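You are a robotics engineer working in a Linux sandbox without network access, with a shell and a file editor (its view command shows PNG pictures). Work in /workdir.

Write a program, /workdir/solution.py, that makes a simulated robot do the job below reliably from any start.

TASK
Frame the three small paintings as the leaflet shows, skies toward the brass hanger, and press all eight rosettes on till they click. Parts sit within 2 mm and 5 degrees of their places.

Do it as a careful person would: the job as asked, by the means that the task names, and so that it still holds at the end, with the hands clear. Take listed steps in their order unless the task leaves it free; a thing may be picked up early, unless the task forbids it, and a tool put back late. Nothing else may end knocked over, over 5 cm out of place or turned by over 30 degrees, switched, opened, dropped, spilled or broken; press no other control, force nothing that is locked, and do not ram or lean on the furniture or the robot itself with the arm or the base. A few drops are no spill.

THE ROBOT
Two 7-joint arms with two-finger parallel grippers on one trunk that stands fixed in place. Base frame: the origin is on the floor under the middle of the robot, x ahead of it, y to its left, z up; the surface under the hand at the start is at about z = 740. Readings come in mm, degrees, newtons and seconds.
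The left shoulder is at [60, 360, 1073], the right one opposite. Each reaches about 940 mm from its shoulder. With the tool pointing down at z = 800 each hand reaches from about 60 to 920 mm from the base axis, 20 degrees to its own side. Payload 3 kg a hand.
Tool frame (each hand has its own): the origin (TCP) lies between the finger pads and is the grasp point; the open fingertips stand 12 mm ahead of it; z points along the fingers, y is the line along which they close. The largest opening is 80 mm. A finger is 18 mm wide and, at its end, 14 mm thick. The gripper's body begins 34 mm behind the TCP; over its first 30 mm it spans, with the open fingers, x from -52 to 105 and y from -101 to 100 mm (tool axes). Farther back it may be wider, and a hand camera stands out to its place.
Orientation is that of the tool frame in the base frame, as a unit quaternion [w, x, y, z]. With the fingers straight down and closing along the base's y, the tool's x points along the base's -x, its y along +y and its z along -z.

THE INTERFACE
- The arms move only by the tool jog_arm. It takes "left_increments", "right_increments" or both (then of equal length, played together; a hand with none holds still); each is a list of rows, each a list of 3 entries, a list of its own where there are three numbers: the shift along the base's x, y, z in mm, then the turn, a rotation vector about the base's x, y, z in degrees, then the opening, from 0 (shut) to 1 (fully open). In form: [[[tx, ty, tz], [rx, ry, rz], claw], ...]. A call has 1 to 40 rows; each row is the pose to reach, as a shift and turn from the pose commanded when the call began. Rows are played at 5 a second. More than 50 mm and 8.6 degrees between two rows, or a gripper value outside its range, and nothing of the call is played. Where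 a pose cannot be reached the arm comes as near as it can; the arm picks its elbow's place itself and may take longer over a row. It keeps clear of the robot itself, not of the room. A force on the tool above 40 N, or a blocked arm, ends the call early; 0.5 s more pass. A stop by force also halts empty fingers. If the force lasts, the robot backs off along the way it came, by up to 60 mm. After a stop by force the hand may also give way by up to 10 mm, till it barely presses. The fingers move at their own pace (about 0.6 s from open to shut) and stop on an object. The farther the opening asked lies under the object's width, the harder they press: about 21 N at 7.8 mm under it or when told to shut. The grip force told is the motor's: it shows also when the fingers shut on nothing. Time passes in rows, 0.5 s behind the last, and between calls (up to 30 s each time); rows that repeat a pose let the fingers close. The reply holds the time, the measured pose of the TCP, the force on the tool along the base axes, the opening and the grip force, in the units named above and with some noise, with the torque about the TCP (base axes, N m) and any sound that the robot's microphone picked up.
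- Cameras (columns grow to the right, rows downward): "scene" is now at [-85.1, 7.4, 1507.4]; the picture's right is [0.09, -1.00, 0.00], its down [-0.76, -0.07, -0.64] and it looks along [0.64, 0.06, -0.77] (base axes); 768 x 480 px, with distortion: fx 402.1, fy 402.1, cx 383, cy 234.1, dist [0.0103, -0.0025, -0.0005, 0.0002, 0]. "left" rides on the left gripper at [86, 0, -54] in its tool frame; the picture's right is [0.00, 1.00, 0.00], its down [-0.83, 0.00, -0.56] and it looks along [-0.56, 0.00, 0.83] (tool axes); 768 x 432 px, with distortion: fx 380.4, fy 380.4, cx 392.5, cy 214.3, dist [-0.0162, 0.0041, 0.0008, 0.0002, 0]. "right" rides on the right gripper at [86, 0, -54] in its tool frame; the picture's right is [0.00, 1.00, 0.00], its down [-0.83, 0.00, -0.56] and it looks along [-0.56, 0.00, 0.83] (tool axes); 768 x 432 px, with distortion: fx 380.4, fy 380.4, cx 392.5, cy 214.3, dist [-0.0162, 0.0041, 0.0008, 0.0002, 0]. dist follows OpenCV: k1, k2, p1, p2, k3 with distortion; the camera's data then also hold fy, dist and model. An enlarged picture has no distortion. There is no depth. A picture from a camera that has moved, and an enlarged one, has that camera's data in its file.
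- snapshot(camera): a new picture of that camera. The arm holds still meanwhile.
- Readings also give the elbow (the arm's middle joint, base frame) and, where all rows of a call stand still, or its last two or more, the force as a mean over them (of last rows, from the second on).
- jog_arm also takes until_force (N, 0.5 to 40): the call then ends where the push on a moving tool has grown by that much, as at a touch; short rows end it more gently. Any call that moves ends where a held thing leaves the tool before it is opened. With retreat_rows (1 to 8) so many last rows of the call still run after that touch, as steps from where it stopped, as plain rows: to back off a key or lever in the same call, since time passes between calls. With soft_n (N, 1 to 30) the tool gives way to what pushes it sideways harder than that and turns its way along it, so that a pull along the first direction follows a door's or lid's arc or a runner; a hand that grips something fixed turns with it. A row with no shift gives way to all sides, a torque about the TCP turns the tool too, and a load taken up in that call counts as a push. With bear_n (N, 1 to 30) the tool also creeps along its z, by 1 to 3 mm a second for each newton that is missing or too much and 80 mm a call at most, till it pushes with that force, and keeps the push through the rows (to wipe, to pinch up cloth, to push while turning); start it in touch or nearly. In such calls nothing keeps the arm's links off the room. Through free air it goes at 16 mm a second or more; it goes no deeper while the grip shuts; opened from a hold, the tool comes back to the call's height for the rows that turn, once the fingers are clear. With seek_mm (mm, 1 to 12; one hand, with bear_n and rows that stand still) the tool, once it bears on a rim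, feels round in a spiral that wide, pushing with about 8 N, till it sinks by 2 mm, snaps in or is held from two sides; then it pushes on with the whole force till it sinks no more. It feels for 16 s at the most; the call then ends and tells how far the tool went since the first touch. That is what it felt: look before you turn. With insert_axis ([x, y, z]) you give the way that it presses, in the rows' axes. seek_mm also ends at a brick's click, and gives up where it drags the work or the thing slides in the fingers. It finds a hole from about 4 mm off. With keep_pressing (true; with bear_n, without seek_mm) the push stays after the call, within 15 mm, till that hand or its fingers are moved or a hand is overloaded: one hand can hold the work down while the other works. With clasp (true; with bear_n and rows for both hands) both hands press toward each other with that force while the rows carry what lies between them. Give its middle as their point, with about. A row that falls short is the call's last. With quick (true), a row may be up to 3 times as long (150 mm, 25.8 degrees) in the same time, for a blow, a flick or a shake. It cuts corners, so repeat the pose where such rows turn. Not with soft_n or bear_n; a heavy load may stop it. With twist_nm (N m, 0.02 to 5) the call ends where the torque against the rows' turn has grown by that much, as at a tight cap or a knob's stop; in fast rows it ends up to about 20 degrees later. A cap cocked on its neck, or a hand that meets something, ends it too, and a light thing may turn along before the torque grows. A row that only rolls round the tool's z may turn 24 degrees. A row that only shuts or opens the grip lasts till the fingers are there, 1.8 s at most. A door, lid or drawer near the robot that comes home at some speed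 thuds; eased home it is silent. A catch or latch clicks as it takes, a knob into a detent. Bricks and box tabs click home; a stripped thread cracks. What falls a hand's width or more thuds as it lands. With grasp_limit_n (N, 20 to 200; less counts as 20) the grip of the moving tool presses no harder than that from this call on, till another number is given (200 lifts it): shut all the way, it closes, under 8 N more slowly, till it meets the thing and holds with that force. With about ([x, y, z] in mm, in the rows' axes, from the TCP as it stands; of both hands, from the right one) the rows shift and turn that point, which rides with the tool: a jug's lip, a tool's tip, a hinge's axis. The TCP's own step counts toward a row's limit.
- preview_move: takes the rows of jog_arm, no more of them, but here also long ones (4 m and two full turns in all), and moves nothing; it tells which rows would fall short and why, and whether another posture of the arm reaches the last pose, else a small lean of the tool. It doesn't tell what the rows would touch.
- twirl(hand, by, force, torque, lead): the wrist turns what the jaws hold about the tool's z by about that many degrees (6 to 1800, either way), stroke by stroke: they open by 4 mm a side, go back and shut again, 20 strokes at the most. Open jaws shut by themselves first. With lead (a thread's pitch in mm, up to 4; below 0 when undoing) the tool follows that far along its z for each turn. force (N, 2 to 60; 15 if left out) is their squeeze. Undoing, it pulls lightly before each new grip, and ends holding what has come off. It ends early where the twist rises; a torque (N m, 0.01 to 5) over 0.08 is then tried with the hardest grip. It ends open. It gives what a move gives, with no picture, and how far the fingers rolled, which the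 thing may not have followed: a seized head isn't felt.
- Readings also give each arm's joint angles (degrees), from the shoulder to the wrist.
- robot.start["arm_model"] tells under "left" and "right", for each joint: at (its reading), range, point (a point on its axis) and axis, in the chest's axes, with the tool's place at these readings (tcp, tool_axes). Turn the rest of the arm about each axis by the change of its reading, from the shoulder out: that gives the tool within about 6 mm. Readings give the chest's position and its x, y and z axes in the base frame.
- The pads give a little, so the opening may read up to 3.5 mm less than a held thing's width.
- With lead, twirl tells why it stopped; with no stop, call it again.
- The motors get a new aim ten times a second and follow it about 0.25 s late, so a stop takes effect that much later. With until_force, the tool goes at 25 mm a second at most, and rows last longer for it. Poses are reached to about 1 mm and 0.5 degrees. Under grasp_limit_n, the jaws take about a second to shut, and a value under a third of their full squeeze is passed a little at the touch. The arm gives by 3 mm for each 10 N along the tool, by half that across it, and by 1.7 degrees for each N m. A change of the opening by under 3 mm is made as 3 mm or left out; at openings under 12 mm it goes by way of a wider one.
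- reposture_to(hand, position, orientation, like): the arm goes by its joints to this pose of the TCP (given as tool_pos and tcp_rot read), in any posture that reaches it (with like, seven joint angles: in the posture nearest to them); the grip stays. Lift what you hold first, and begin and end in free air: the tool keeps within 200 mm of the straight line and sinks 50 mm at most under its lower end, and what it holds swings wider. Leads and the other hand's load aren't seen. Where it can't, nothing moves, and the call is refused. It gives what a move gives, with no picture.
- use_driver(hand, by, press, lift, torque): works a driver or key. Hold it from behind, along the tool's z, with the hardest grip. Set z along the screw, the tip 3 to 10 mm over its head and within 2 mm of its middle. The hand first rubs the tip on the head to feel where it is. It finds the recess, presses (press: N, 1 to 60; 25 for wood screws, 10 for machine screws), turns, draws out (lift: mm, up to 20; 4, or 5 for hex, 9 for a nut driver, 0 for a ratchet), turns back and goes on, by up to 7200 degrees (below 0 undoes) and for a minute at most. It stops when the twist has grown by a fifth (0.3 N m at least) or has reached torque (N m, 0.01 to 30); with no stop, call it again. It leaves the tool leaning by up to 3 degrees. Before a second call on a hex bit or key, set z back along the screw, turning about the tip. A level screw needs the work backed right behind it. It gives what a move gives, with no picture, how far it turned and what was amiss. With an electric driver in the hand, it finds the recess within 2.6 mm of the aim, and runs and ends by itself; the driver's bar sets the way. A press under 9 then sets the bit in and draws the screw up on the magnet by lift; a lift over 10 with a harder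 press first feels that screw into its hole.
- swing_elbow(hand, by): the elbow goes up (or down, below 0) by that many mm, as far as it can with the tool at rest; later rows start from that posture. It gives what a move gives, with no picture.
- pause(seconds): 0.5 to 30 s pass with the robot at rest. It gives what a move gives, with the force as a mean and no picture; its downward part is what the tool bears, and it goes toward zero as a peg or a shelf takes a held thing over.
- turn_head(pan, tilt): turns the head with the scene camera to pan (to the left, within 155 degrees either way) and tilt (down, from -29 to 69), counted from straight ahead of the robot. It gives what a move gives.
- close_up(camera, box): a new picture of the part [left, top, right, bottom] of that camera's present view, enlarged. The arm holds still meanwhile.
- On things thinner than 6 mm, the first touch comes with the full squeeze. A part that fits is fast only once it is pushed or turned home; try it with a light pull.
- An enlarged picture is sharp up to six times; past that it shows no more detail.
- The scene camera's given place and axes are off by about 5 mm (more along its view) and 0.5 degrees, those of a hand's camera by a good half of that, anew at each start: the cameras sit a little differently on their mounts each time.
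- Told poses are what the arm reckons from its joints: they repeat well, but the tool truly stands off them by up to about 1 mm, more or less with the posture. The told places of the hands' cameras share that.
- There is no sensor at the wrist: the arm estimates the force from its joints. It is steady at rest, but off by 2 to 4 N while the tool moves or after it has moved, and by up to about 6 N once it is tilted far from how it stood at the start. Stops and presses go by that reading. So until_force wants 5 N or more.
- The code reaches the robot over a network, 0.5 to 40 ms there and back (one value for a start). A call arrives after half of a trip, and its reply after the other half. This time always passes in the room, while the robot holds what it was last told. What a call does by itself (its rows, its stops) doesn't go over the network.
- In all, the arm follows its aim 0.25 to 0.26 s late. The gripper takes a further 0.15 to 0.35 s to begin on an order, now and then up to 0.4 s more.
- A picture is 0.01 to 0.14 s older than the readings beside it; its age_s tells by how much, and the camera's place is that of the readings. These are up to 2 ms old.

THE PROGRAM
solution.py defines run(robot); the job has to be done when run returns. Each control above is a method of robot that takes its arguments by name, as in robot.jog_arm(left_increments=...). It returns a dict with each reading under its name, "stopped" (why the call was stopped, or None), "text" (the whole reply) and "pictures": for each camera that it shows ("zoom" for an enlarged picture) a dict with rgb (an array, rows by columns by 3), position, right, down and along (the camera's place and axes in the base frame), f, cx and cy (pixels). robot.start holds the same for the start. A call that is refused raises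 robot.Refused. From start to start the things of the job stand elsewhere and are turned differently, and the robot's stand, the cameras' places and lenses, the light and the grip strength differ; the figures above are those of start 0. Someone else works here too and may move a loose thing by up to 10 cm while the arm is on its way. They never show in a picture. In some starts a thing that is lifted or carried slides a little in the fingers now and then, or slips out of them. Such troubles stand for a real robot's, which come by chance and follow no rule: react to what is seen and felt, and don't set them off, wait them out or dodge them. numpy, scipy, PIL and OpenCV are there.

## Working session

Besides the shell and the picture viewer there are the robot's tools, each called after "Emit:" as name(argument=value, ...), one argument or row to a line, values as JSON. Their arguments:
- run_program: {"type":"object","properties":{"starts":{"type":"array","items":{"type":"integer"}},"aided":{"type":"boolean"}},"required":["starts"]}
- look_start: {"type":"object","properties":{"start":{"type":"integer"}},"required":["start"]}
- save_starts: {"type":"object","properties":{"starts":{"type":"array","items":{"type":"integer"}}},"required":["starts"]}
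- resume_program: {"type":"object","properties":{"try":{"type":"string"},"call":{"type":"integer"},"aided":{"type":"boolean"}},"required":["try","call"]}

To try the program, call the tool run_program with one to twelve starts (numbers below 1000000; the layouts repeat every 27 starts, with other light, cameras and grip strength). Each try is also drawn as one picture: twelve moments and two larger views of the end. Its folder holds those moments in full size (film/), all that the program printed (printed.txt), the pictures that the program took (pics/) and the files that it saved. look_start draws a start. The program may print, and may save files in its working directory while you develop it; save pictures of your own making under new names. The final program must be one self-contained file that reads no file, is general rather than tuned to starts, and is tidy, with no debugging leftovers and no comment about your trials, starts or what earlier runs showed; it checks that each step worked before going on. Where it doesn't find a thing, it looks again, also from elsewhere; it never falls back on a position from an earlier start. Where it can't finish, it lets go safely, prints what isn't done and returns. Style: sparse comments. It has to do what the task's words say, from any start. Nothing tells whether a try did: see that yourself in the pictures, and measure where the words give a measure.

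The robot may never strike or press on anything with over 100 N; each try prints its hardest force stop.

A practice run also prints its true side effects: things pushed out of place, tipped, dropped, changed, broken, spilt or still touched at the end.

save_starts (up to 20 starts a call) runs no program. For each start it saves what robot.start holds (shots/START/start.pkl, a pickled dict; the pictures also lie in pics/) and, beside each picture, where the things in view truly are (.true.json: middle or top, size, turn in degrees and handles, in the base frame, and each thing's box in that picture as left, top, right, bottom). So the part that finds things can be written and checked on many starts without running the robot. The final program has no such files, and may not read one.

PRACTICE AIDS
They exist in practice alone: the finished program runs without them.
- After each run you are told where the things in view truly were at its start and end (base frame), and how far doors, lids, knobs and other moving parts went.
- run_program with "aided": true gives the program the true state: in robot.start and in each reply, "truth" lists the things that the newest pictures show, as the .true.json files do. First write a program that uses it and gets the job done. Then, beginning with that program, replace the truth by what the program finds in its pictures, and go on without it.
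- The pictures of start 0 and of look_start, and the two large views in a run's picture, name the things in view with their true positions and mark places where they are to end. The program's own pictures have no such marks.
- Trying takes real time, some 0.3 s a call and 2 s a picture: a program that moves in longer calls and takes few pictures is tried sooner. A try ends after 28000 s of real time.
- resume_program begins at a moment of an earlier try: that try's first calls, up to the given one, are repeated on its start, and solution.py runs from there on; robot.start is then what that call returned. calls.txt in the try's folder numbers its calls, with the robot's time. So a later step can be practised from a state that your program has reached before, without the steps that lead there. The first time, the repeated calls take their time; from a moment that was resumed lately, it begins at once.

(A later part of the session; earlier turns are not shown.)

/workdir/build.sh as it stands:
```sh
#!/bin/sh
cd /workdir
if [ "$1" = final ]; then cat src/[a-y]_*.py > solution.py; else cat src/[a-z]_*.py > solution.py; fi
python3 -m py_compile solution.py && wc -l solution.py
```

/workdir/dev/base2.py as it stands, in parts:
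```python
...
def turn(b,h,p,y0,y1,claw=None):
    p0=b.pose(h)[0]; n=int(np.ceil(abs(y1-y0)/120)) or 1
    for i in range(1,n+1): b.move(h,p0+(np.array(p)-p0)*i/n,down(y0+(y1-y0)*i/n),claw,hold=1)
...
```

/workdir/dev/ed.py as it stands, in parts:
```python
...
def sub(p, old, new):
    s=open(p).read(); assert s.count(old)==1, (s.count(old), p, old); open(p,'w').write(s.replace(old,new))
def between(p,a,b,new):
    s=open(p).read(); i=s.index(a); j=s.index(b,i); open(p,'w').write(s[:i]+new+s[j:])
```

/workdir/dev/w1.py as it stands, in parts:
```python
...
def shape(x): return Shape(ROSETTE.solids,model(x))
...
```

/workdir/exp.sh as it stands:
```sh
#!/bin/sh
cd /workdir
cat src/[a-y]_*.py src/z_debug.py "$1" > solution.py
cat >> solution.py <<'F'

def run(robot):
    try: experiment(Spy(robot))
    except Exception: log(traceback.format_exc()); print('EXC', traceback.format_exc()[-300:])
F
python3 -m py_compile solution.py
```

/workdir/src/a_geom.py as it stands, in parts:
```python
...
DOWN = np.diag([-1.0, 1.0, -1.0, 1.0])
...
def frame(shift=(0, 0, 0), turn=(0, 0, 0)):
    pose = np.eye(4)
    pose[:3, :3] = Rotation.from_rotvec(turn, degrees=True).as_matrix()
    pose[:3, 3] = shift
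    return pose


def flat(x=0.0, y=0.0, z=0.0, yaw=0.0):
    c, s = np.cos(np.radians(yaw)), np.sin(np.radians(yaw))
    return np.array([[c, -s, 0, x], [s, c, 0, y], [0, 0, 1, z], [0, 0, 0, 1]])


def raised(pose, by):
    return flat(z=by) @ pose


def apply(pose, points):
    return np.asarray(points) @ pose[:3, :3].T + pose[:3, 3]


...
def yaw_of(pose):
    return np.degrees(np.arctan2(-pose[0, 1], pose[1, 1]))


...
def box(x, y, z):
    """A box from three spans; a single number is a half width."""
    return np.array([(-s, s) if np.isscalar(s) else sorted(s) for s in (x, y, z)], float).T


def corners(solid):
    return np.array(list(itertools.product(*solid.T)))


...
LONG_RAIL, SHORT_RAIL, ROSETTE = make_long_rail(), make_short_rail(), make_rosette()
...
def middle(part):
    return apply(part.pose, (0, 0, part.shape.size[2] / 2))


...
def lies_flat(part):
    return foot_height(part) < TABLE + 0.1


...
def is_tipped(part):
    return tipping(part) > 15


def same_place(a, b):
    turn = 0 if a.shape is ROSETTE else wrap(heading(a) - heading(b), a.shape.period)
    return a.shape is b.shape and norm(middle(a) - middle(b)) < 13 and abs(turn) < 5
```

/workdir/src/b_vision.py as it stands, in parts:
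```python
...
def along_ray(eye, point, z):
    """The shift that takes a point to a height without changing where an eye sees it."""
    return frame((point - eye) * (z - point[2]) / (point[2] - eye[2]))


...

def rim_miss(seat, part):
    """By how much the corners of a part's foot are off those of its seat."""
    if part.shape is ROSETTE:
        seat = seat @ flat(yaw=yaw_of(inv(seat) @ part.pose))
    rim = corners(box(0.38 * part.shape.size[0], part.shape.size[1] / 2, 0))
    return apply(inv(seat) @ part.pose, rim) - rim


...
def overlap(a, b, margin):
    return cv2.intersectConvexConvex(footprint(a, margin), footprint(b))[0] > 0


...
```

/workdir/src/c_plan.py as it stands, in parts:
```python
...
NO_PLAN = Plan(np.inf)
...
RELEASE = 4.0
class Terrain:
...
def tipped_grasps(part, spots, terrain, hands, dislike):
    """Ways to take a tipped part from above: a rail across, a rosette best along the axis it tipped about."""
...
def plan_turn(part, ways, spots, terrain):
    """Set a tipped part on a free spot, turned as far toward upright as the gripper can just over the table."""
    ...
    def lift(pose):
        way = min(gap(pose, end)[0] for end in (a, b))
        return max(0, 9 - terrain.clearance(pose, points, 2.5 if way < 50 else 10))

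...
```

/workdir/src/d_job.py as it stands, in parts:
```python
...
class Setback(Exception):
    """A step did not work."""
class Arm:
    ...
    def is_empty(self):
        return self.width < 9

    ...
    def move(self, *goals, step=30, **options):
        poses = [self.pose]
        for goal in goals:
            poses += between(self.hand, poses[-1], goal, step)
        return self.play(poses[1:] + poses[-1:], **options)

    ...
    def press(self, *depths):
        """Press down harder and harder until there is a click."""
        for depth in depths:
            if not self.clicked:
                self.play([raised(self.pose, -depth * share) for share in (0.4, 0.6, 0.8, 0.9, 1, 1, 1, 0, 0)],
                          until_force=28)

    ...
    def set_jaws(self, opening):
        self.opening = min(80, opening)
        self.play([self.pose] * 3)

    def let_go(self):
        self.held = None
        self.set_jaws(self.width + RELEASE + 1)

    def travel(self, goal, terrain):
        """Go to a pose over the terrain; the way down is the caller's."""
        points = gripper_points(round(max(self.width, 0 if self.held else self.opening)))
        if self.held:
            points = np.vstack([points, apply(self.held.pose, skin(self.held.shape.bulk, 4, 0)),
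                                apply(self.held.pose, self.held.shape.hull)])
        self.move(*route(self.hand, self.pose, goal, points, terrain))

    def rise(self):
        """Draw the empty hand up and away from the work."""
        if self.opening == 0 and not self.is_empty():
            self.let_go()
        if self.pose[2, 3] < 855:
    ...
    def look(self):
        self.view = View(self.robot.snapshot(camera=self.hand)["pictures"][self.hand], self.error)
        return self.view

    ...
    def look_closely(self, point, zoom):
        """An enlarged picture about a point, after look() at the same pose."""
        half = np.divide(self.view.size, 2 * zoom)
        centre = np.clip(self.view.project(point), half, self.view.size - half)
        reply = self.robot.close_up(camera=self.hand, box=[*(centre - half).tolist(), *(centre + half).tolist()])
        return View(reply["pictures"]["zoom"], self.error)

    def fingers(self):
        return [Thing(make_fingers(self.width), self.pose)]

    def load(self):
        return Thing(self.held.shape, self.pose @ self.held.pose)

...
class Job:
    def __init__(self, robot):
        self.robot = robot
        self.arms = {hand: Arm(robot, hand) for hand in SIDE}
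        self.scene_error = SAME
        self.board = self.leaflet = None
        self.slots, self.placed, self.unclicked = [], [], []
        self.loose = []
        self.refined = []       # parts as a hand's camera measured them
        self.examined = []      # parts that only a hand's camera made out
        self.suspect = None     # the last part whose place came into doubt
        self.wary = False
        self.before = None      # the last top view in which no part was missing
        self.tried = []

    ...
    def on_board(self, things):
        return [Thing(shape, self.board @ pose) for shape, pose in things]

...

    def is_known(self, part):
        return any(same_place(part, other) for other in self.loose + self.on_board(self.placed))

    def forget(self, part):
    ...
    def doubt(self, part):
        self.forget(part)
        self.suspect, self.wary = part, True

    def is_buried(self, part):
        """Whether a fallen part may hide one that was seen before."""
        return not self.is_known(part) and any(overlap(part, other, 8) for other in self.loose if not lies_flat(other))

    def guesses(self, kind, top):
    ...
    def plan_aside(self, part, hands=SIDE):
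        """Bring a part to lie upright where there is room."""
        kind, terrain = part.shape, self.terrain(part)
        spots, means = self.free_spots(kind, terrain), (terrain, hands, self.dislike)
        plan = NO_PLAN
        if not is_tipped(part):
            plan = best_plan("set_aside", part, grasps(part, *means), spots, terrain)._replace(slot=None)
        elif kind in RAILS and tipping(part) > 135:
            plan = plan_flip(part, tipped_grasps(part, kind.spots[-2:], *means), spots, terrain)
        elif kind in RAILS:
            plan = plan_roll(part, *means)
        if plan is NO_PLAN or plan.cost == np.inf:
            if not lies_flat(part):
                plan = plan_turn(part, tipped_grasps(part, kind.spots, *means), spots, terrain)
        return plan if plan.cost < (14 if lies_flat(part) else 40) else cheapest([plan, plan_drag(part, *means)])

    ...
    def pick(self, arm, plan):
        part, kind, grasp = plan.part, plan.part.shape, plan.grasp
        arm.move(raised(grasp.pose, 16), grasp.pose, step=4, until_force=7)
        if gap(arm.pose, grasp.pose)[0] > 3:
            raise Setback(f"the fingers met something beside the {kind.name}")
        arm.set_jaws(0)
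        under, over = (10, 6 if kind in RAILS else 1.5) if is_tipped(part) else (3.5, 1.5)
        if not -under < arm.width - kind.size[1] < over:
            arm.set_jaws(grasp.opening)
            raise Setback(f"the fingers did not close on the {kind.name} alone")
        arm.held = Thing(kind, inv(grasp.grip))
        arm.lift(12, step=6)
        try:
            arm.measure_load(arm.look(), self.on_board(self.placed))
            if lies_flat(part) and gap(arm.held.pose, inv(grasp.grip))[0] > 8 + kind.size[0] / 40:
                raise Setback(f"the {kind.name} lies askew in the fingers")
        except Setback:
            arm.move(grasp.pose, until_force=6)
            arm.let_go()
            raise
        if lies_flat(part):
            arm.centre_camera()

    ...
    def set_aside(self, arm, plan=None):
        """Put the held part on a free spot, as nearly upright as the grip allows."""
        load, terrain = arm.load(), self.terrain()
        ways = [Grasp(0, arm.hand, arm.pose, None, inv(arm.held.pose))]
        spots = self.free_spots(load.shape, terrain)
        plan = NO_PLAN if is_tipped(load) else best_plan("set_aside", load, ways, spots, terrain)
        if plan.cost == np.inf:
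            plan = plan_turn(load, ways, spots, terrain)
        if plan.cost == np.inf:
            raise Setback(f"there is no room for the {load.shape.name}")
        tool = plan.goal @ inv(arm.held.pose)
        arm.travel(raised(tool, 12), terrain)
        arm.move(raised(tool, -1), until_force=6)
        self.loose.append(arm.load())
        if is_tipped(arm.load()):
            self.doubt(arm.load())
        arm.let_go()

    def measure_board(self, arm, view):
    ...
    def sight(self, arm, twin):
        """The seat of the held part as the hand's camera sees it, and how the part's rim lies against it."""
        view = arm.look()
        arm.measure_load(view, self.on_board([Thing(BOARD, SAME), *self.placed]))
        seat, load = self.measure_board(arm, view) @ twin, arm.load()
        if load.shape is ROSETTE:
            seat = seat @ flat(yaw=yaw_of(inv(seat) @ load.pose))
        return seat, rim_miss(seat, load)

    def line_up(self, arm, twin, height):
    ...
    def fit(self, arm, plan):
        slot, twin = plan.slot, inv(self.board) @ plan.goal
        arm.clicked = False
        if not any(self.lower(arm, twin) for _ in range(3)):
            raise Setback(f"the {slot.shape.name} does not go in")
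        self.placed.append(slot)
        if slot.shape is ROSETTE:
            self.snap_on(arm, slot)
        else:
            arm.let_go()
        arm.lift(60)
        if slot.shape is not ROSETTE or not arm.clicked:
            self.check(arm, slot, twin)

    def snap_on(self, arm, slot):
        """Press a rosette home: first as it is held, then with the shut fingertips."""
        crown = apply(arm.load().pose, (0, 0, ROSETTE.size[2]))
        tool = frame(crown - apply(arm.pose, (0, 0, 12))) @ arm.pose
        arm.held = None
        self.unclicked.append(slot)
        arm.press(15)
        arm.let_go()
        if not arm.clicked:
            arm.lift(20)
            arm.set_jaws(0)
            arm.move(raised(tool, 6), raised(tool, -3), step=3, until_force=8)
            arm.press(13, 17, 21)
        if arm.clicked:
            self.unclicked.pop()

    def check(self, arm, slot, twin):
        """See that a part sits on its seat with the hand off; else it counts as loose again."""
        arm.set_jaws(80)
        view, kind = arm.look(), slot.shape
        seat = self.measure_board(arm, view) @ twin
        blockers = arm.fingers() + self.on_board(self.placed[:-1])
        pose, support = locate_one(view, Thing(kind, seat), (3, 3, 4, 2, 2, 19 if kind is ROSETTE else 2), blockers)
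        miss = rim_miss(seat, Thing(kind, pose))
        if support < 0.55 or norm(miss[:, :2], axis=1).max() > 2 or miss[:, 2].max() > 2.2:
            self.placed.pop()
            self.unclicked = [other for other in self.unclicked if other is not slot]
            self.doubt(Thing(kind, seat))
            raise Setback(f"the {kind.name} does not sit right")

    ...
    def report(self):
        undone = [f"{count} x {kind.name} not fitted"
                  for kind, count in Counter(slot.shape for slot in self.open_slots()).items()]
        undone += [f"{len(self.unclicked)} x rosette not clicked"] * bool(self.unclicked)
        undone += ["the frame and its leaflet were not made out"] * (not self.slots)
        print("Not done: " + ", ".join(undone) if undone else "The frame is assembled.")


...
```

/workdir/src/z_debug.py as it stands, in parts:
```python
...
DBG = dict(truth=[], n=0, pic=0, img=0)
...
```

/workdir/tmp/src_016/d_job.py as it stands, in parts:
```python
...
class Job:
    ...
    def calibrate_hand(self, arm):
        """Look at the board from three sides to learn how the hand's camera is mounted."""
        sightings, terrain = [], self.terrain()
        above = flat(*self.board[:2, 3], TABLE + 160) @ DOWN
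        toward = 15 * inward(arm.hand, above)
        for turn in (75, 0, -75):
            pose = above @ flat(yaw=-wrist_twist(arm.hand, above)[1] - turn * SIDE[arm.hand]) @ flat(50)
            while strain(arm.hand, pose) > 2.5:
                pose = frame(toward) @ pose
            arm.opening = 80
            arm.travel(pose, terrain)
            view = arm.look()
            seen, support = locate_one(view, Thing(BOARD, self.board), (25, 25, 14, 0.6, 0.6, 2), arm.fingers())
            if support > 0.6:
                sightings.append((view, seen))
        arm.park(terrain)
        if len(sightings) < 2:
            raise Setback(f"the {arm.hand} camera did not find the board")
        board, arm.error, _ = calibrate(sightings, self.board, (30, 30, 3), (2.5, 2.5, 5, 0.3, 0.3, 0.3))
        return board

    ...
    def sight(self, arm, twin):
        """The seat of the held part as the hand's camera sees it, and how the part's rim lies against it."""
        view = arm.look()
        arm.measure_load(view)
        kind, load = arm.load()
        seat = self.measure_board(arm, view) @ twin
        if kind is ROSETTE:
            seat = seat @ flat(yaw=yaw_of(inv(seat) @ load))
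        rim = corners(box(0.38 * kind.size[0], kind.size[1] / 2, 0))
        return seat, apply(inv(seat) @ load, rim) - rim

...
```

View /workdir/runs/020_start7/film.png

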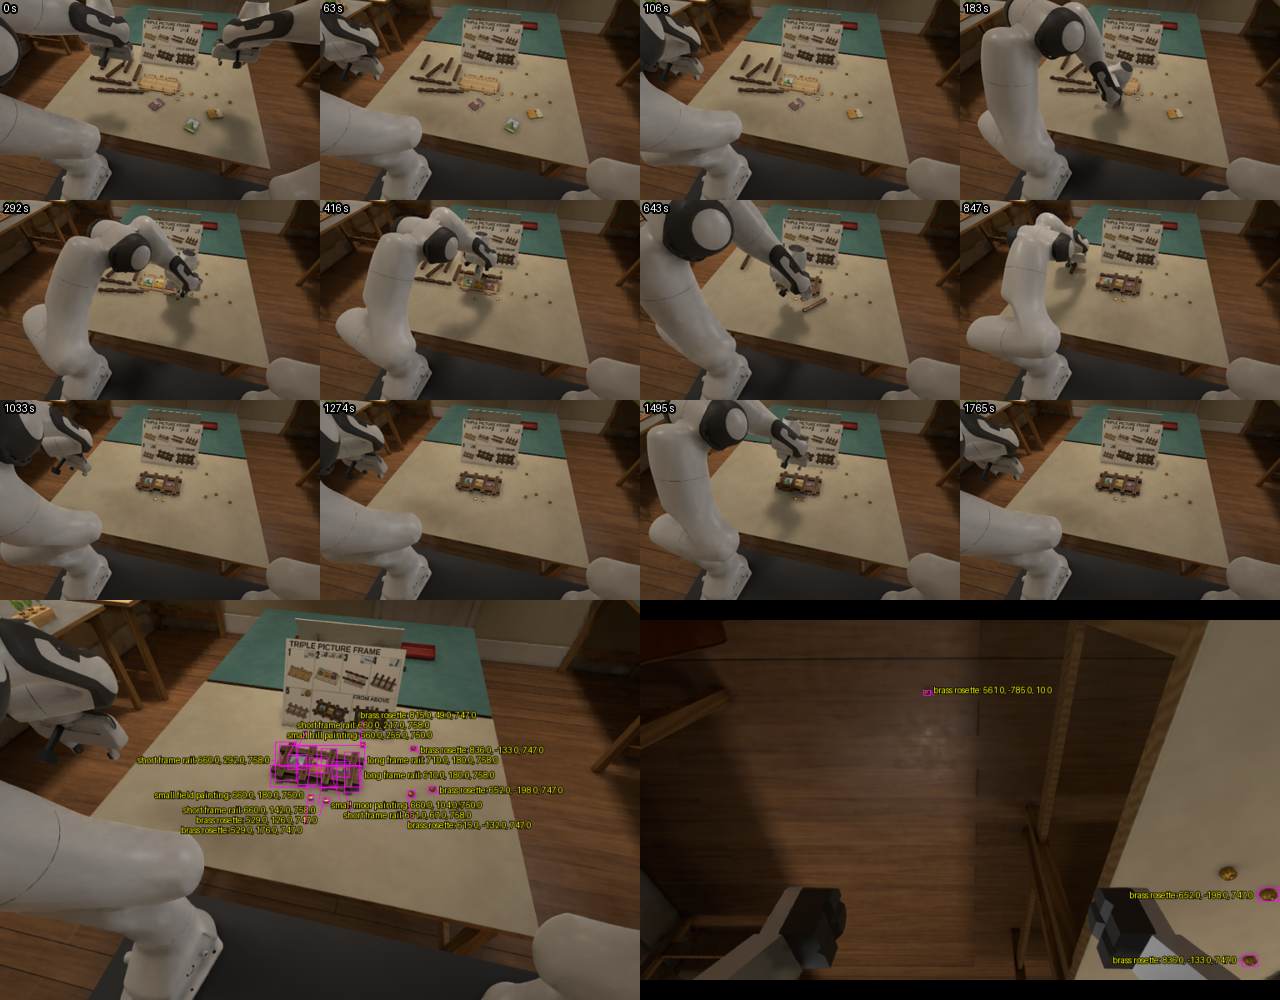

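```bash
cd /workdir; ls runs/020_start7/pics | head -30; cat dev/m.py; python3 - <<'E'
import pickle
f=open('runs/020_start7/truth.pkl','rb')
try:
    while True:
        n,t=pickle.load(f)
        if n>60: break
        print(n,[(x['centre'],x['tilt']) for x in t if 'rosette' in x['name'] and (x['centre'][2]>750 or x['centre'][2]<740 or abs(x['centre'][0]-530)<20 and x['centre'][1]<100)])
except EOFError: pass
E
```

```text
558_scene.json
558_scene.png
559_zoom.json
559_zoom.png
560_zoom.json
560_zoom.png
561_zoom.json
561_zoom.png
562_zoom.json
562_zoom.png
565_right.json
565_right.png
568_right.json
568_right.png
572_right.json
572_right.png
573_zoom.json
573_zoom.png
582_zoom.json
582_zoom.png
583_zoom.json
583_zoom.png
585_left.json
585_left.png
588_left.json
588_left.png
592_right.json
592_right.png
594_right.json
594_right.png
import sys,cv2,numpy as np,glob
run=sorted(glob.glob(f'/workdir/runs/{sys.argv[1]}*'),key=len)[0]; cols=int(sys.argv[2]); I=[]
for i in sys.argv[3:]:
    f=f'{run}/fit{int(i[1:]):03d}.jpg' if i[0]=='f' else sorted(glob.glob(f'{run}/pics/{int(i):03d}_*.png'))[0]
    im=cv2.imread(f)
    if i[0]!='f': im=((im/255.)**.75*255).astype('u1')
    if im.shape[1]>768: im=cv2.resize(im,None,fx=768/im.shape[1],fy=768/im.shape[1],interpolation=cv2.INTER_AREA)
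    cv2.putText(im,i,(5,25),0,.8,(0,255,255),2); I.append(im)
h=max(i.shape[0] for i in I); I=[cv2.copyMakeBorder(i,0,h-i.shape[0],0,768-i.shape[1],0) for i in I]
while len(I)%cols: I.append(I[0]*0)
cv2.imwrite('/workdir/tmp/a.png',np.vstack([np.hstack(I[j:j+cols]) for j in range(0,len(I),cols)]))
1 []
2 []
3 []
4 []
5 []
6 []
7 []
8 []
9 []
10 []
11 []
12 []
13 []
14 [([624.0, -44.0, 758.0], 0)]
15 [([624.0, -44.0, 758.0], 0)]
16 [([624.0, -44.0, 758.0], 0)]
17 [([690.0, 141.0, 788.0], 1)]
18 [([690.0, 141.0, 788.0], 1)]
19 [([532.0, 49.0, 775.0], 1)]
20 [([532.0, 48.0, 747.0], 1)]
21 [([532.0, 46.0, 747.0], 1)]
22 [([532.0, 46.0, 852.0], 3)]
23 [([399.0, -496.0, 954.0], 2)]
24 [([348.0, -680.0, 991.0], 2)]
25 [([348.0, -680.0, 991.0], 3)]
26 [([348.0, -680.0, 991.0], 3)]
27 [([348.0, -681.0, 991.0], 3)]
28 [([348.0, -681.0, 991.0], 3)]
29 [([349.0, -681.0, 991.0], 3)]
30 [([349.0, -681.0, 991.0], 3)]
31 [([349.0, -681.0, 991.0], 3)]
32 [([348.0, -681.0, 991.0], 3)]
33 [([539.0, -268.0, 1061.0], 2)]
34 [([539.0, -268.0, 1061.0], 2)]
35 [([845.0, -320.0, 845.0], 3)]
36 [([845.0, -320.0, 845.0], 3)]
37 [([866.0, -303.0, 845.0], 3)]
38 [([866.0, -303.0, 845.0], 3)]
39 [([840.0, -321.0, 845.0], 3)]
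40 [([840.0, -321.0, 845.0], 3)]
41 [([874.0, -305.0, 845.0], 3)]
42 [([874.0, -305.0, 845.0], 3)]
43 [([849.0, -312.0, 845.0], 3)]
44 [([849.0, -312.0, 845.0], 3)]
45 [([868.0, -297.0, 845.0], 3)]
46 [([868.0, -297.0, 845.0], 3)]
47 [([767.0, -250.0, 1061.0], 3)]
48 [([767.0, -250.0, 1061.0], 3)]
49 [([561.0, -785.0, 10.0], 87)]
50 [([561.0, -785.0, 10.0], 87)]
51 [([561.0, -785.0, 10.0], 87)]
52 [([561.0, -785.0, 10.0], 87)]
53 [([561.0, -785.0, 10.0], 87)]
54 [([561.0, -785.0, 10.0], 87)]
55 [([561.0, -785.0, 10.0], 87)]
56 [([561.0, -785.0, 10.0], 87)]
57 [([561.0, -785.0, 10.0], 87)]
58 [([561.0, -785.0, 10.0], 87)]
59 [([561.0, -785.0, 10.0], 87)]
60 [([561.0, -785.0, 10.0], 87)]
```

```bash
cd /workdir; python3 dev/m.py 020 2 568 572 573 592
```

```text
(no output)
```

View /workdir/tmp/a.png

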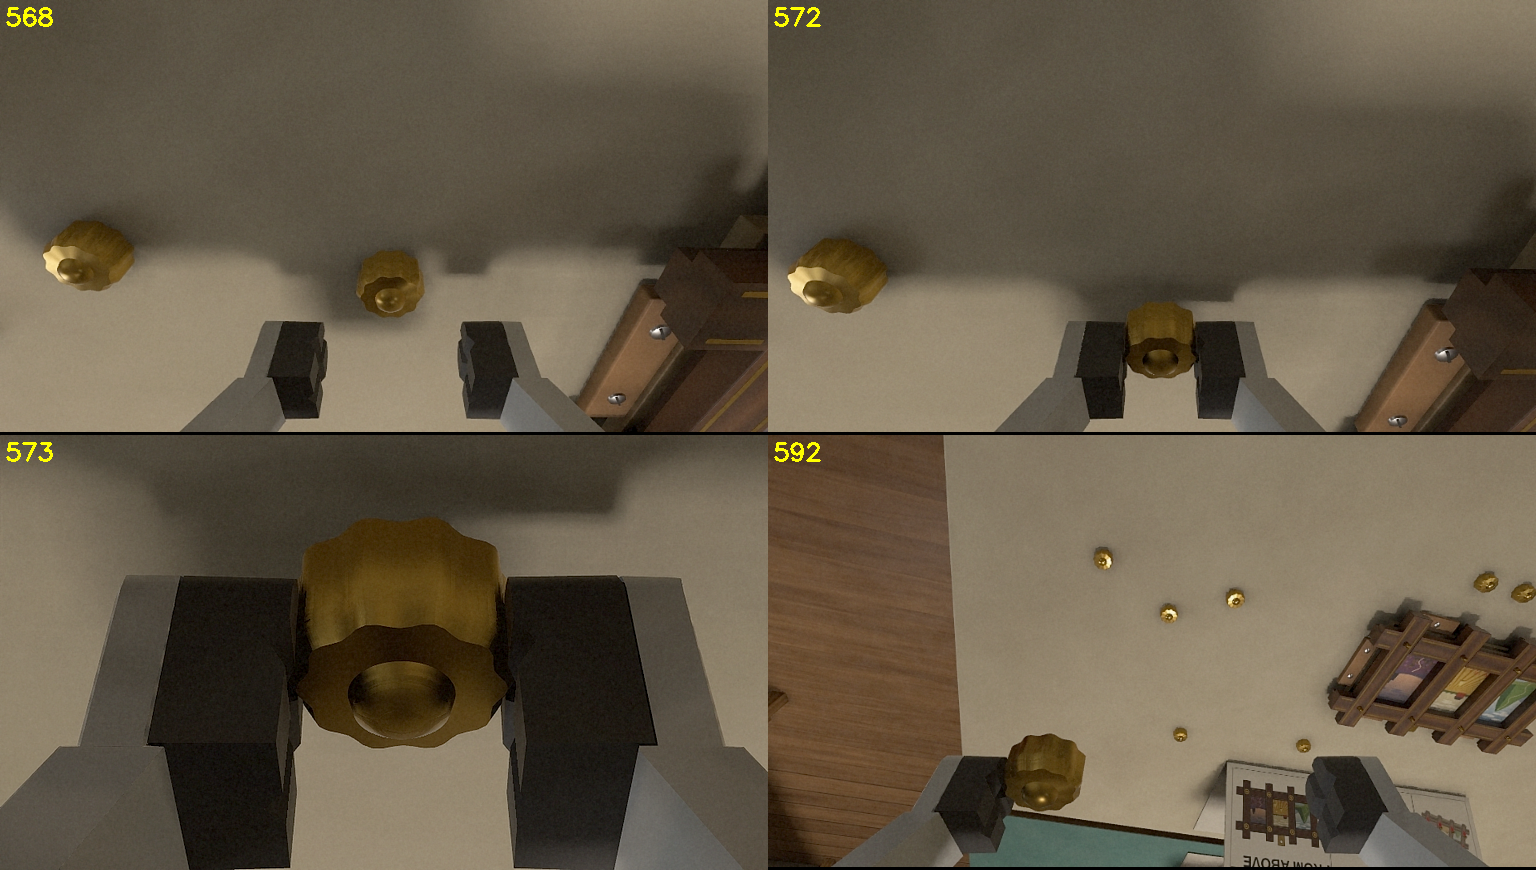

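```bash
cd /workdir; grep -n "" runs/020_start7/calls.txt | sed -n 505,535p | cut -c1-150
```

```text
505:505 867.9 s jog_arm
506:506 873.5 s jog_arm
507:507 874.6 s reposture_to
508:508 874.7 s snapshot
509:509 874.7 s close_up
510:510 874.8 s close_up
511:511 875.5 s close_up
512:512 875.6 s close_up
513:513 882.1 s jog_arm
514:514 884.2 s jog_arm
515:515 884.2 s snapshot
516:516 886.9 s jog_arm
517:517 887.8 s jog_arm
518:518 887.8 s snapshot
519:519 889.9 s jog_arm
520:520 891.0 s jog_arm
521:521 892.1 s jog_arm
522:522 892.1 s snapshot
523:523 892.2 s close_up
524:524 895.4 s jog_arm
525:525 896.9 s pause
526:526 899.9 s jog_arm
527:527 901.9 s jog_arm
528:528 903.4 s jog_arm
529:529 905.0 s jog_arm
530:530 911.3 s jog_arm
531:531 913.8 s jog_arm
532:532 913.9 s close_up
533:533 913.9 s close_up
534:534 919.2 s jog_arm
535:535 919.2 s snapshot
```

```bash
cd /workdir; cat > exp/e23.py <<'E'
def ros(arm):
    c = [t for t in DBG['truth'] if 'rosette' in t['name']]
    return min(c, key=lambda t: norm(np.array(t['centre'][:2]) - arm.pose[:2, 3]))
def experiment(robot):
    arm = Arm(robot, 'right'); arm.opening = 0
    home = arm.pose.copy()
    def release(extra=5):
        arm.set_jaws(arm.width + extra)
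        arm.lift(28)
        arm.look(); t = ros(arm)
        return t
    t = release(); print('first', t['centre'], t['yaw'], arm.width)
    arm.look_closely(apply(arm.pose, (0, 0, 8)), 3)
    arm.set_jaws(0); print('shut', arm.width)
    rng = np.random.default_rng(0)
    res = []
    for k in range(40):
        cling = arm.width > 9
        if cling:
            arm.move(raised(arm.pose, -29), until_force=6)
            t = release()
            res.append('again:%s' % ('CLING' if t['centre'][2] > 755 else 'ok'))
        else:
            tip = [3, 5.5, 2, 4][k % 4]; yaw = rng.uniform(-18, 18); dx = rng.uniform(-1.5, 1.5)
            pose = flat(t['centre'][0], t['centre'][1] + 1, 740 + tip + 12, yaw) @ flat(dx) @ DOWN
            arm.opening = 36
            arm.move(raised(pose, 25)); arm.move(pose, step=6)
            arm.set_jaws(0); w = arm.width
            arm.lift(12); arm.move(raised(pose, -1), until_force=6)
            t = release()
            res.append('%.1f/%.1f/%.1f:%s' % (tip, dx, w, 'CLING' if t['centre'][2] > 755 else 'ok'))
        arm.set_jaws(0)
    print(' '.join(res))
E
./exp.sh exp/e23.py
```

```text
(no output)
```

Emit:
resume_program(
  try="020_start7",
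  call=527,
  aided=true,
)

```text
start 7: the program ran to its end; ended at 1300 s after 341 calls; force stops 0; side effects: none; picture: runs/021_start7/film.png
truly, at the start (base frame, mm): small hill painting middle [389.0, -65.0, 744.0], turned -109.0 degrees; small field painting middle [495.0, -188.0, 744.0], turned -158.0 degrees; small moor painting middle [488.0, 158.0, 744.0], turned -124.0 degrees; long frame rail middle [543.0, 407.0, 749.0], turned 100.0 degrees; long frame rail middle [613.0, 510.0, 749.0], turned -90.0 degrees; short frame rail middle [737.0, 358.0, 749.0], turned 2.0 degrees; short frame rail middle [804.0, 448.0, 749.0], turned 1.0 degrees; short frame rail middle [726.0, 524.0, 749.0], turned -21.0 degrees; short frame rail middle [798.0, 632.0, 749.0], turned -174.0 degrees; brass rosette middle [624.0, -44.0, 747.0], turned 110.0 degrees; brass rosette middle [615.0, -132.0, 747.0], turned 36.0 degrees; brass rosette middle [815.0, 49.0, 747.0], turned 117.0 degrees; brass rosette middle [652.0, -198.0, 747.0], turned 124.0 degrees; brass rosette middle [559.0, 38.0, 747.0], turned 114.0 degrees; brass rosette middle [836.0, -133.0, 747.0], turned -177.0 degrees; brass rosette middle [602.0, 16.0, 747.0], turned -143.0 degrees
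truly, at the end (base frame, mm): small hill painting middle [660.0, 255.0, 750.0], turned -90.0 degrees; small field painting middle [660.0, 180.0, 750.0], turned -90.0 degrees; long frame rail middle [710.0, 180.0, 758.0], turned 90.0 degrees; long frame rail middle [610.0, 180.0, 758.0], turned -90.0 degrees; short frame rail middle [660.0, 217.0, 758.0], turned 0.0 degrees; short frame rail middle [661.0, 67.0, 758.0], turned 0.0 degrees; short frame rail middle [660.0, 142.0, 758.0], turned 0.0 degrees; short frame rail middle [660.0, 292.0, 758.0], turned -180.0 degrees; brass rosette middle [538.0, 55.0, 747.0], turned 104.0 degrees; brass rosette middle [615.0, -132.0, 747.0], turned 36.0 degrees; brass rosette middle [815.0, 49.0, 747.0], turned 117.0 degrees; brass rosette middle [652.0, -198.0, 747.0], turned 124.0 degrees; brass rosette middle [529.0, 126.0, 747.0], turned 127.0 degrees; brass rosette middle [529.0, 176.0, 747.0], turned -162.0 degrees; brass rosette middle [606.0, -281.0, 747.0], turned 39.0 degrees; frame back board middle [675.0, 180.0, 757.0], turned -90.0 degrees
first [533.0, 46.0, 774.0] 128.0 23.2
shut 18.1
again:CLING again:CLING again:CLING again:CLING again:CLING again:ok 2.0/-0.7/19.0:ok 4.0/-1.5/18.8:ok 3.0/1.2/18.1:ok 5.5/0.7/18.6:ok 2.0/1.3/19.2:ok 4.0/-1.5/18.2:ok 3.0/-1.4/17.9:ok 5.5/-1.0/18.4:ok 2.0/0.1/18.4:ok 4.0/-0.2/19.2:ok 3.0/-1.1/18.8:ok 5.5/0.4/18.4:ok 2.0/-0.3/18.8:ok 4.0/1.4/18.1:ok 3.0/0.5/18.6:ok 5.5/-0.3/18.6:ok 2.0/0.7/19.2:ok 4.0/-0.6/18.8:ok 3.0/1.2/18.8:ok 5.5/-0.4/18.2:ok 2.0/-0.5/18.6:ok 4.0/-0.5/18.6:ok 3.0/1.2/18.6:ok 5.5/0.4/18.8:ok 2.0/1.0/19.2:ok 4.0/-0.8/18.2:ok 3.0/-1.3/18.4:ok 5.5/-1.0/18.6:ok 2.0/0.9/18.6:ok 4.0/-1.3/19.0:ok 3.0/-0.9/18.1:ok 5.5/0.2/18.6:ok 2.0/0.5/18.4:ok 4.0/1.3/18.1:ok
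```

```bash
cd /workdir; cat > exp/e23.py <<'E'
def ros(arm):
    c = [t for t in DBG['truth'] if 'rosette' in t['name']]
    return min(c, key=lambda t: norm(np.array(t['centre'][:2]) - arm.pose[:2, 3]))
def experiment(robot):
    arm = Arm(robot, 'right'); arm.opening = 0
    arm.set_jaws(arm.width + 5)
    arm.lift(28); arm.look(); print('first', ros(arm)['centre'], arm.width)
    arm.set_jaws(0); print('shut', arm.width)
    for extra in (2, 4, 6):
        arm.move(raised(arm.pose, -29), until_force=6)
        z = arm.pose[2, 3]
        arm.set_jaws(arm.width + 10)
        arm.move(raised(arm.pose, -extra), step=1, until_force=12)
        arm.look(); print('pressed', z, arm.pose[2, 3], ros(arm)['centre'], ros(arm)['tilt'])
        arm.lift(28 + extra); arm.look(); print(ros(arm)['centre'], ros(arm)['tilt'])
        arm.set_jaws(0); print('shut', arm.width)
        if arm.is_empty(): break
E
./exp.sh exp/e23.py
```

```text
(no output)
```

Emit:
resume_program(
  try="020_start7",
  call=527,
  aided=true,
)

```text
start 7: the program ran to its end; ended at 913 s after 11 calls; force stops 0; side effects: none; picture: runs/022_start7/film.png
truly, at the start (base frame, mm): small hill painting middle [389.0, -65.0, 744.0], turned -109.0 degrees; small field painting middle [495.0, -188.0, 744.0], turned -158.0 degrees; small moor painting middle [488.0, 158.0, 744.0], turned -124.0 degrees; long frame rail middle [543.0, 407.0, 749.0], turned 100.0 degrees; long frame rail middle [613.0, 510.0, 749.0], turned -90.0 degrees; short frame rail middle [737.0, 358.0, 749.0], turned 2.0 degrees; short frame rail middle [804.0, 448.0, 749.0], turned 1.0 degrees; short frame rail middle [726.0, 524.0, 749.0], turned -21.0 degrees; short frame rail middle [798.0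, 632.0, 749.0], turned -174.0 degrees; brass rosette middle [624.0, -44.0, 747.0], turned 110.0 degrees; brass rosette middle [615.0, -132.0, 747.0], turned 36.0 degrees; brass rosette middle [815.0, 49.0, 747.0], turned 117.0 degrees; brass rosette middle [652.0, -198.0, 747.0], turned 124.0 degrees; brass rosette middle [559.0, 38.0, 747.0], turned 114.0 degrees; brass rosette middle [836.0, -133.0, 747.0], turned -177.0 degrees; brass rosette middle [602.0, 16.0, 747.0], turned -143.0 degrees
truly, at the end (base frame, mm): small hill painting middle [660.0, 255.0, 750.0], turned -90.0 degrees; small field painting middle [660.0, 180.0, 750.0], turned -90.0 degrees; small moor painting middle [660.0, 104.0, 750.0], turned -90.0 degrees; long frame rail middle [710.0, 180.0, 758.0], turned 90.0 degrees; long frame rail middle [610.0, 180.0, 758.0], turned -90.0 degrees; short frame rail middle [660.0, 217.0, 758.0], turned 0.0 degrees; short frame rail middle [661.0, 67.0, 758.0], turned 0.0 degrees; short frame rail middle [660.0, 142.0, 758.0], turned 0.0 degrees; short frame rail middle [660.0, 292.0, 758.0], turned -180.0 degrees; brass rosette middle [531.0, 53.0, 747.0], turned 129.0 degrees; brass rosette middle [615.0, -132.0, 747.0], turned 36.0 degrees; brass rosette middle [815.0, 49.0, 747.0], turned 117.0 degrees; brass rosette middle [652.0, -198.0, 747.0], turned 124.0 degrees; brass rosette middle [529.0, 126.0, 747.0], turned 127.0 degrees; brass rosette middle [529.0, 176.0, 747.0], turned -162.0 degrees; brass rosette middle [606.0, -281.0, 747.0], turned 39.0 degrees
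first [533.0, 46.0, 774.0] 23.2
shut 18.1
pressed 755.2 753.0 [531.0, 53.0, 747.0] 0
[531.0, 53.0, 747.0] 0
shut 0.0
```

```bash
cd /workdir; cat dev/ed.py; cat > tmp/p.py <<'E'
import sys; sys.path.insert(0,'dev')
from ed import *
sub(D, '''        self.set_jaws(self.width + RELEASE + 1)
''', '''        self.set_jaws(self.width + RELEASE + 1)

    def leave(self, rub=False):
        """Let go, rise and shut the fingers. A light part may cling to a pad unless it is rubbed off."""
        held = self.held
        self.let_go()
        if rub:
            self.lift(-2.5, until_force=8)
        self.lift(35)
        self.set_jaws(0)
        if not self.is_empty():
            self.held = held
            raise Setback(f"the {held.shape.name} clings to a finger")
''')
sub(D, '''            arm.move(grasp.pose, until_force=6)
            arm.let_go()
            raise
''', '''            arm.move(grasp.pose, until_force=6)
            arm.leave()
            raise
''')
sub(D, '''        self.loose.append(arm.load())
        if is_tipped(arm.load()):
            self.doubt(arm.load())
        arm.let_go()
''', '''        load = arm.load()
        arm.leave(rub=load.shape is ROSETTE)
        self.loose.append(load)
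        if is_tipped(load):
            self.doubt(load)
''')
between(D, '''        self.placed.append(slot)
        if slot.shape is ROSETTE:''', '''    def check(self''', '''        if slot.shape is ROSETTE:
            self.snap_on(arm)
        else:
            arm.leave()
        arm.lift(25)
        if slot.shape is not ROSETTE or not arm.clicked:
            self.check(arm, slot, twin)
        self.placed.append(slot)
        self.unclicked += slot.shape is ROSETTE and not arm.clicked

    def snap_on(self, arm):
        """Press a rosette home: first as it is held, then with the shut fingertips."""
        crown = apply(arm.load().pose, (0, 0, ROSETTE.size[2]))
        tool = frame(crown - apply(arm.pose, (0, 0, 12))) @ arm.pose
        arm.press(15)
        arm.leave()
        if not arm.clicked:
            arm.move(raised(tool, 6), raised(tool, -3), step=3, until_force=8)
            arm.press(13, 17, 21)
            arm.lift(25)

''')
E
grep -n "def between" -A12 dev/ed.py
```

```text
A,B,C,D,Z=['/workdir/src/'+n for n in('a_geom.py','b_vision.py','c_plan.py','d_job.py','z_debug.py')]
def sub(p, old, new):
    s=open(p).read(); assert s.count(old)==1, (s.count(old), p, old); open(p,'w').write(s.replace(old,new))
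def between(p,a,b,new):
    s=open(p).read(); i=s.index(a); j=s.index(b,i); open(p,'w').write(s[:i]+new+s[j:])
4:def between(p,a,b,new):
5-    s=open(p).read(); i=s.index(a); j=s.index(b,i); open(p,'w').write(s[:i]+new+s[j:])
```

```bash
cd /workdir; cat > tmp/p.py <<'E'
import sys; sys.path.insert(0,'dev')
from ed import *
sub(D, '''        self.set_jaws(self.width + RELEASE + 1)
''', '''        self.set_jaws(self.width + RELEASE + 1)

    def leave(self, held, rub=False):
        """Let go, rise and shut the fingers. A light part may cling to a pad unless it is rubbed off."""
        self.let_go()
        if rub:
            self.lift(-2.5, until_force=8)
        self.lift(45)
        self.set_jaws(0)
        if not self.is_empty():
            self.held = held
            raise Setback(f"the {held.shape.name} clings to a finger")
''')
sub(D, '''            arm.move(grasp.pose, until_force=6)
            arm.let_go()
            raise
''', '''            arm.move(grasp.pose, until_force=6)
            arm.leave(arm.held)
            raise
''')
sub(D, '''        self.loose.append(arm.load())
        if is_tipped(arm.load()):
            self.doubt(arm.load())
        arm.let_go()
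''', '''        load = arm.load()
        arm.leave(arm.held, rub=load.shape is ROSETTE)
        self.loose.append(load)
        if is_tipped(load):
            self.doubt(load)
''')
between(D, '''        self.placed.append(slot)
        if slot.shape is ROSETTE:''', '''    def check(self''', '''        held, arm.held = arm.held, None
        self.placed.append(slot)
        try:
            self.snap_on(arm, held) if slot.shape is ROSETTE else arm.leave(held)
        finally:
            if arm.held:
                self.placed.pop()
        if slot.shape is ROSETTE and arm.clicked:
            self.clicks += 1
        else:
            self.check(arm, slot, twin)

    def snap_on(self, arm, held):
        """Press a rosette home: first as it is held, then with the shut fingertips."""
        crown = apply(arm.pose @ held.pose, (0, 0, ROSETTE.size[2]))
        tool = frame(crown - apply(arm.pose, (0, 0, 12))) @ arm.pose
        arm.press(15)
        arm.leave(held)
        if not arm.clicked:
            arm.move(raised(tool, 6), raised(tool, -3), step=3, until_force=8)
            arm.press(13, 17, 21)
            arm.lift(35)

''')
sub(D, '''        arm.set_jaws(80)
        view, kind = arm.look(), slot.shape
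''', '''        arm.opening = 80
        arm.move(raised(arm.pose, 8), raised(arm.pose, 15), raised(arm.pose, 15))
        view, kind = arm.look(), slot.shape
''')
sub(D, '''            self.unclicked = [other for other in self.unclicked if other is not slot]
''', '')
sub(D, '''        self.slots, self.placed, self.unclicked = [], [], []
        self.loose = []
''', '''        self.slots, self.placed, self.loose = [], [], []
        self.clicks = 0
''')
sub(D, '''        undone += [f"{len(self.unclicked)} x rosette not clicked"] * bool(self.unclicked)
''', '''        silent = sum(slot.shape is ROSETTE for slot in self.placed) - self.clicks
        undone += [f"{silent} x rosette not clicked"] * bool(silent)
''')
sub(D, '''    def is_known(self, part):
        return any(same_place(part, other) for other in self.loose + self.on_board(self.placed))
''', '''    def is_known(self, part, eye):
        """Whether a known part lies just where an eye would see this one."""
        return any(same_place(other, part._replace(pose=along_ray(eye, middle(part), middle(other)[2]) @ part.pose))
                   for other in self.loose + self.on_board(self.placed))
''')
sub(D, '''        return not self.is_known(part) and any(overlap(part, other, 8) for other in self.loose if not lies_flat(other))
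''', '''        return (not any(same_place(part, other) for other in self.loose)
                and any(overlap(part, other, 8) for other in self.loose if not lies_flat(other)))
''')
sub(D, '''not self.is_known(part)
                    and (kind''', '''not self.is_known(part, arm.view.eye)
                    and (kind''')
sub(D, '''        if plan is NO_PLAN or plan.cost == np.inf:
            if not lies_flat(part):
                plan = plan_turn(part, tipped_grasps(part, kind.spots, *means), spots, terrain)
''', '''        if plan.cost == np.inf and not lies_flat(part):
            plan = plan_turn(part, tipped_grasps(part, kind.spots, *means), spots, terrain)
''')
sub(D, '''        seat, load = self.measure_board(arm, view) @ twin, arm.load()
        if load.shape is ROSETTE:
            seat = seat @ flat(yaw=yaw_of(inv(seat) @ load.pose))
        return seat, rim_miss(seat, load)
''', '''        seat = turned_like(self.measure_board(arm, view) @ twin, arm.load())
        return seat, rim_miss(seat, arm.load())
''')
sub(B, '''def rim_miss(seat, part):
    """By how much the corners of a part's foot are off those of its seat."""
    if part.shape is ROSETTE:
        seat = seat @ flat(yaw=yaw_of(inv(seat) @ part.pose))
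    rim = corners(box(0.38 * part.shape.size[0], part.shape.size[1] / 2, 0))
    return apply(inv(seat) @ part.pose, rim) - rim
''', '''def turned_like(seat, part):
    """A rosette's seat takes any turn."""
    return seat @ flat(yaw=yaw_of(inv(seat) @ part.pose)) if part.shape is ROSETTE else seat


def rim_miss(seat, part):
    """By how much the corners of a part's foot are off those of its seat."""
    rim = corners(box(0.38 * part.shape.size[0], part.shape.size[1] / 2, 0))
    return apply(inv(turned_like(seat, part)) @ part.pose, rim) - rim
''')
E
python3 tmp/p.py && ./build.sh
```

```text
1768 solution.py
```

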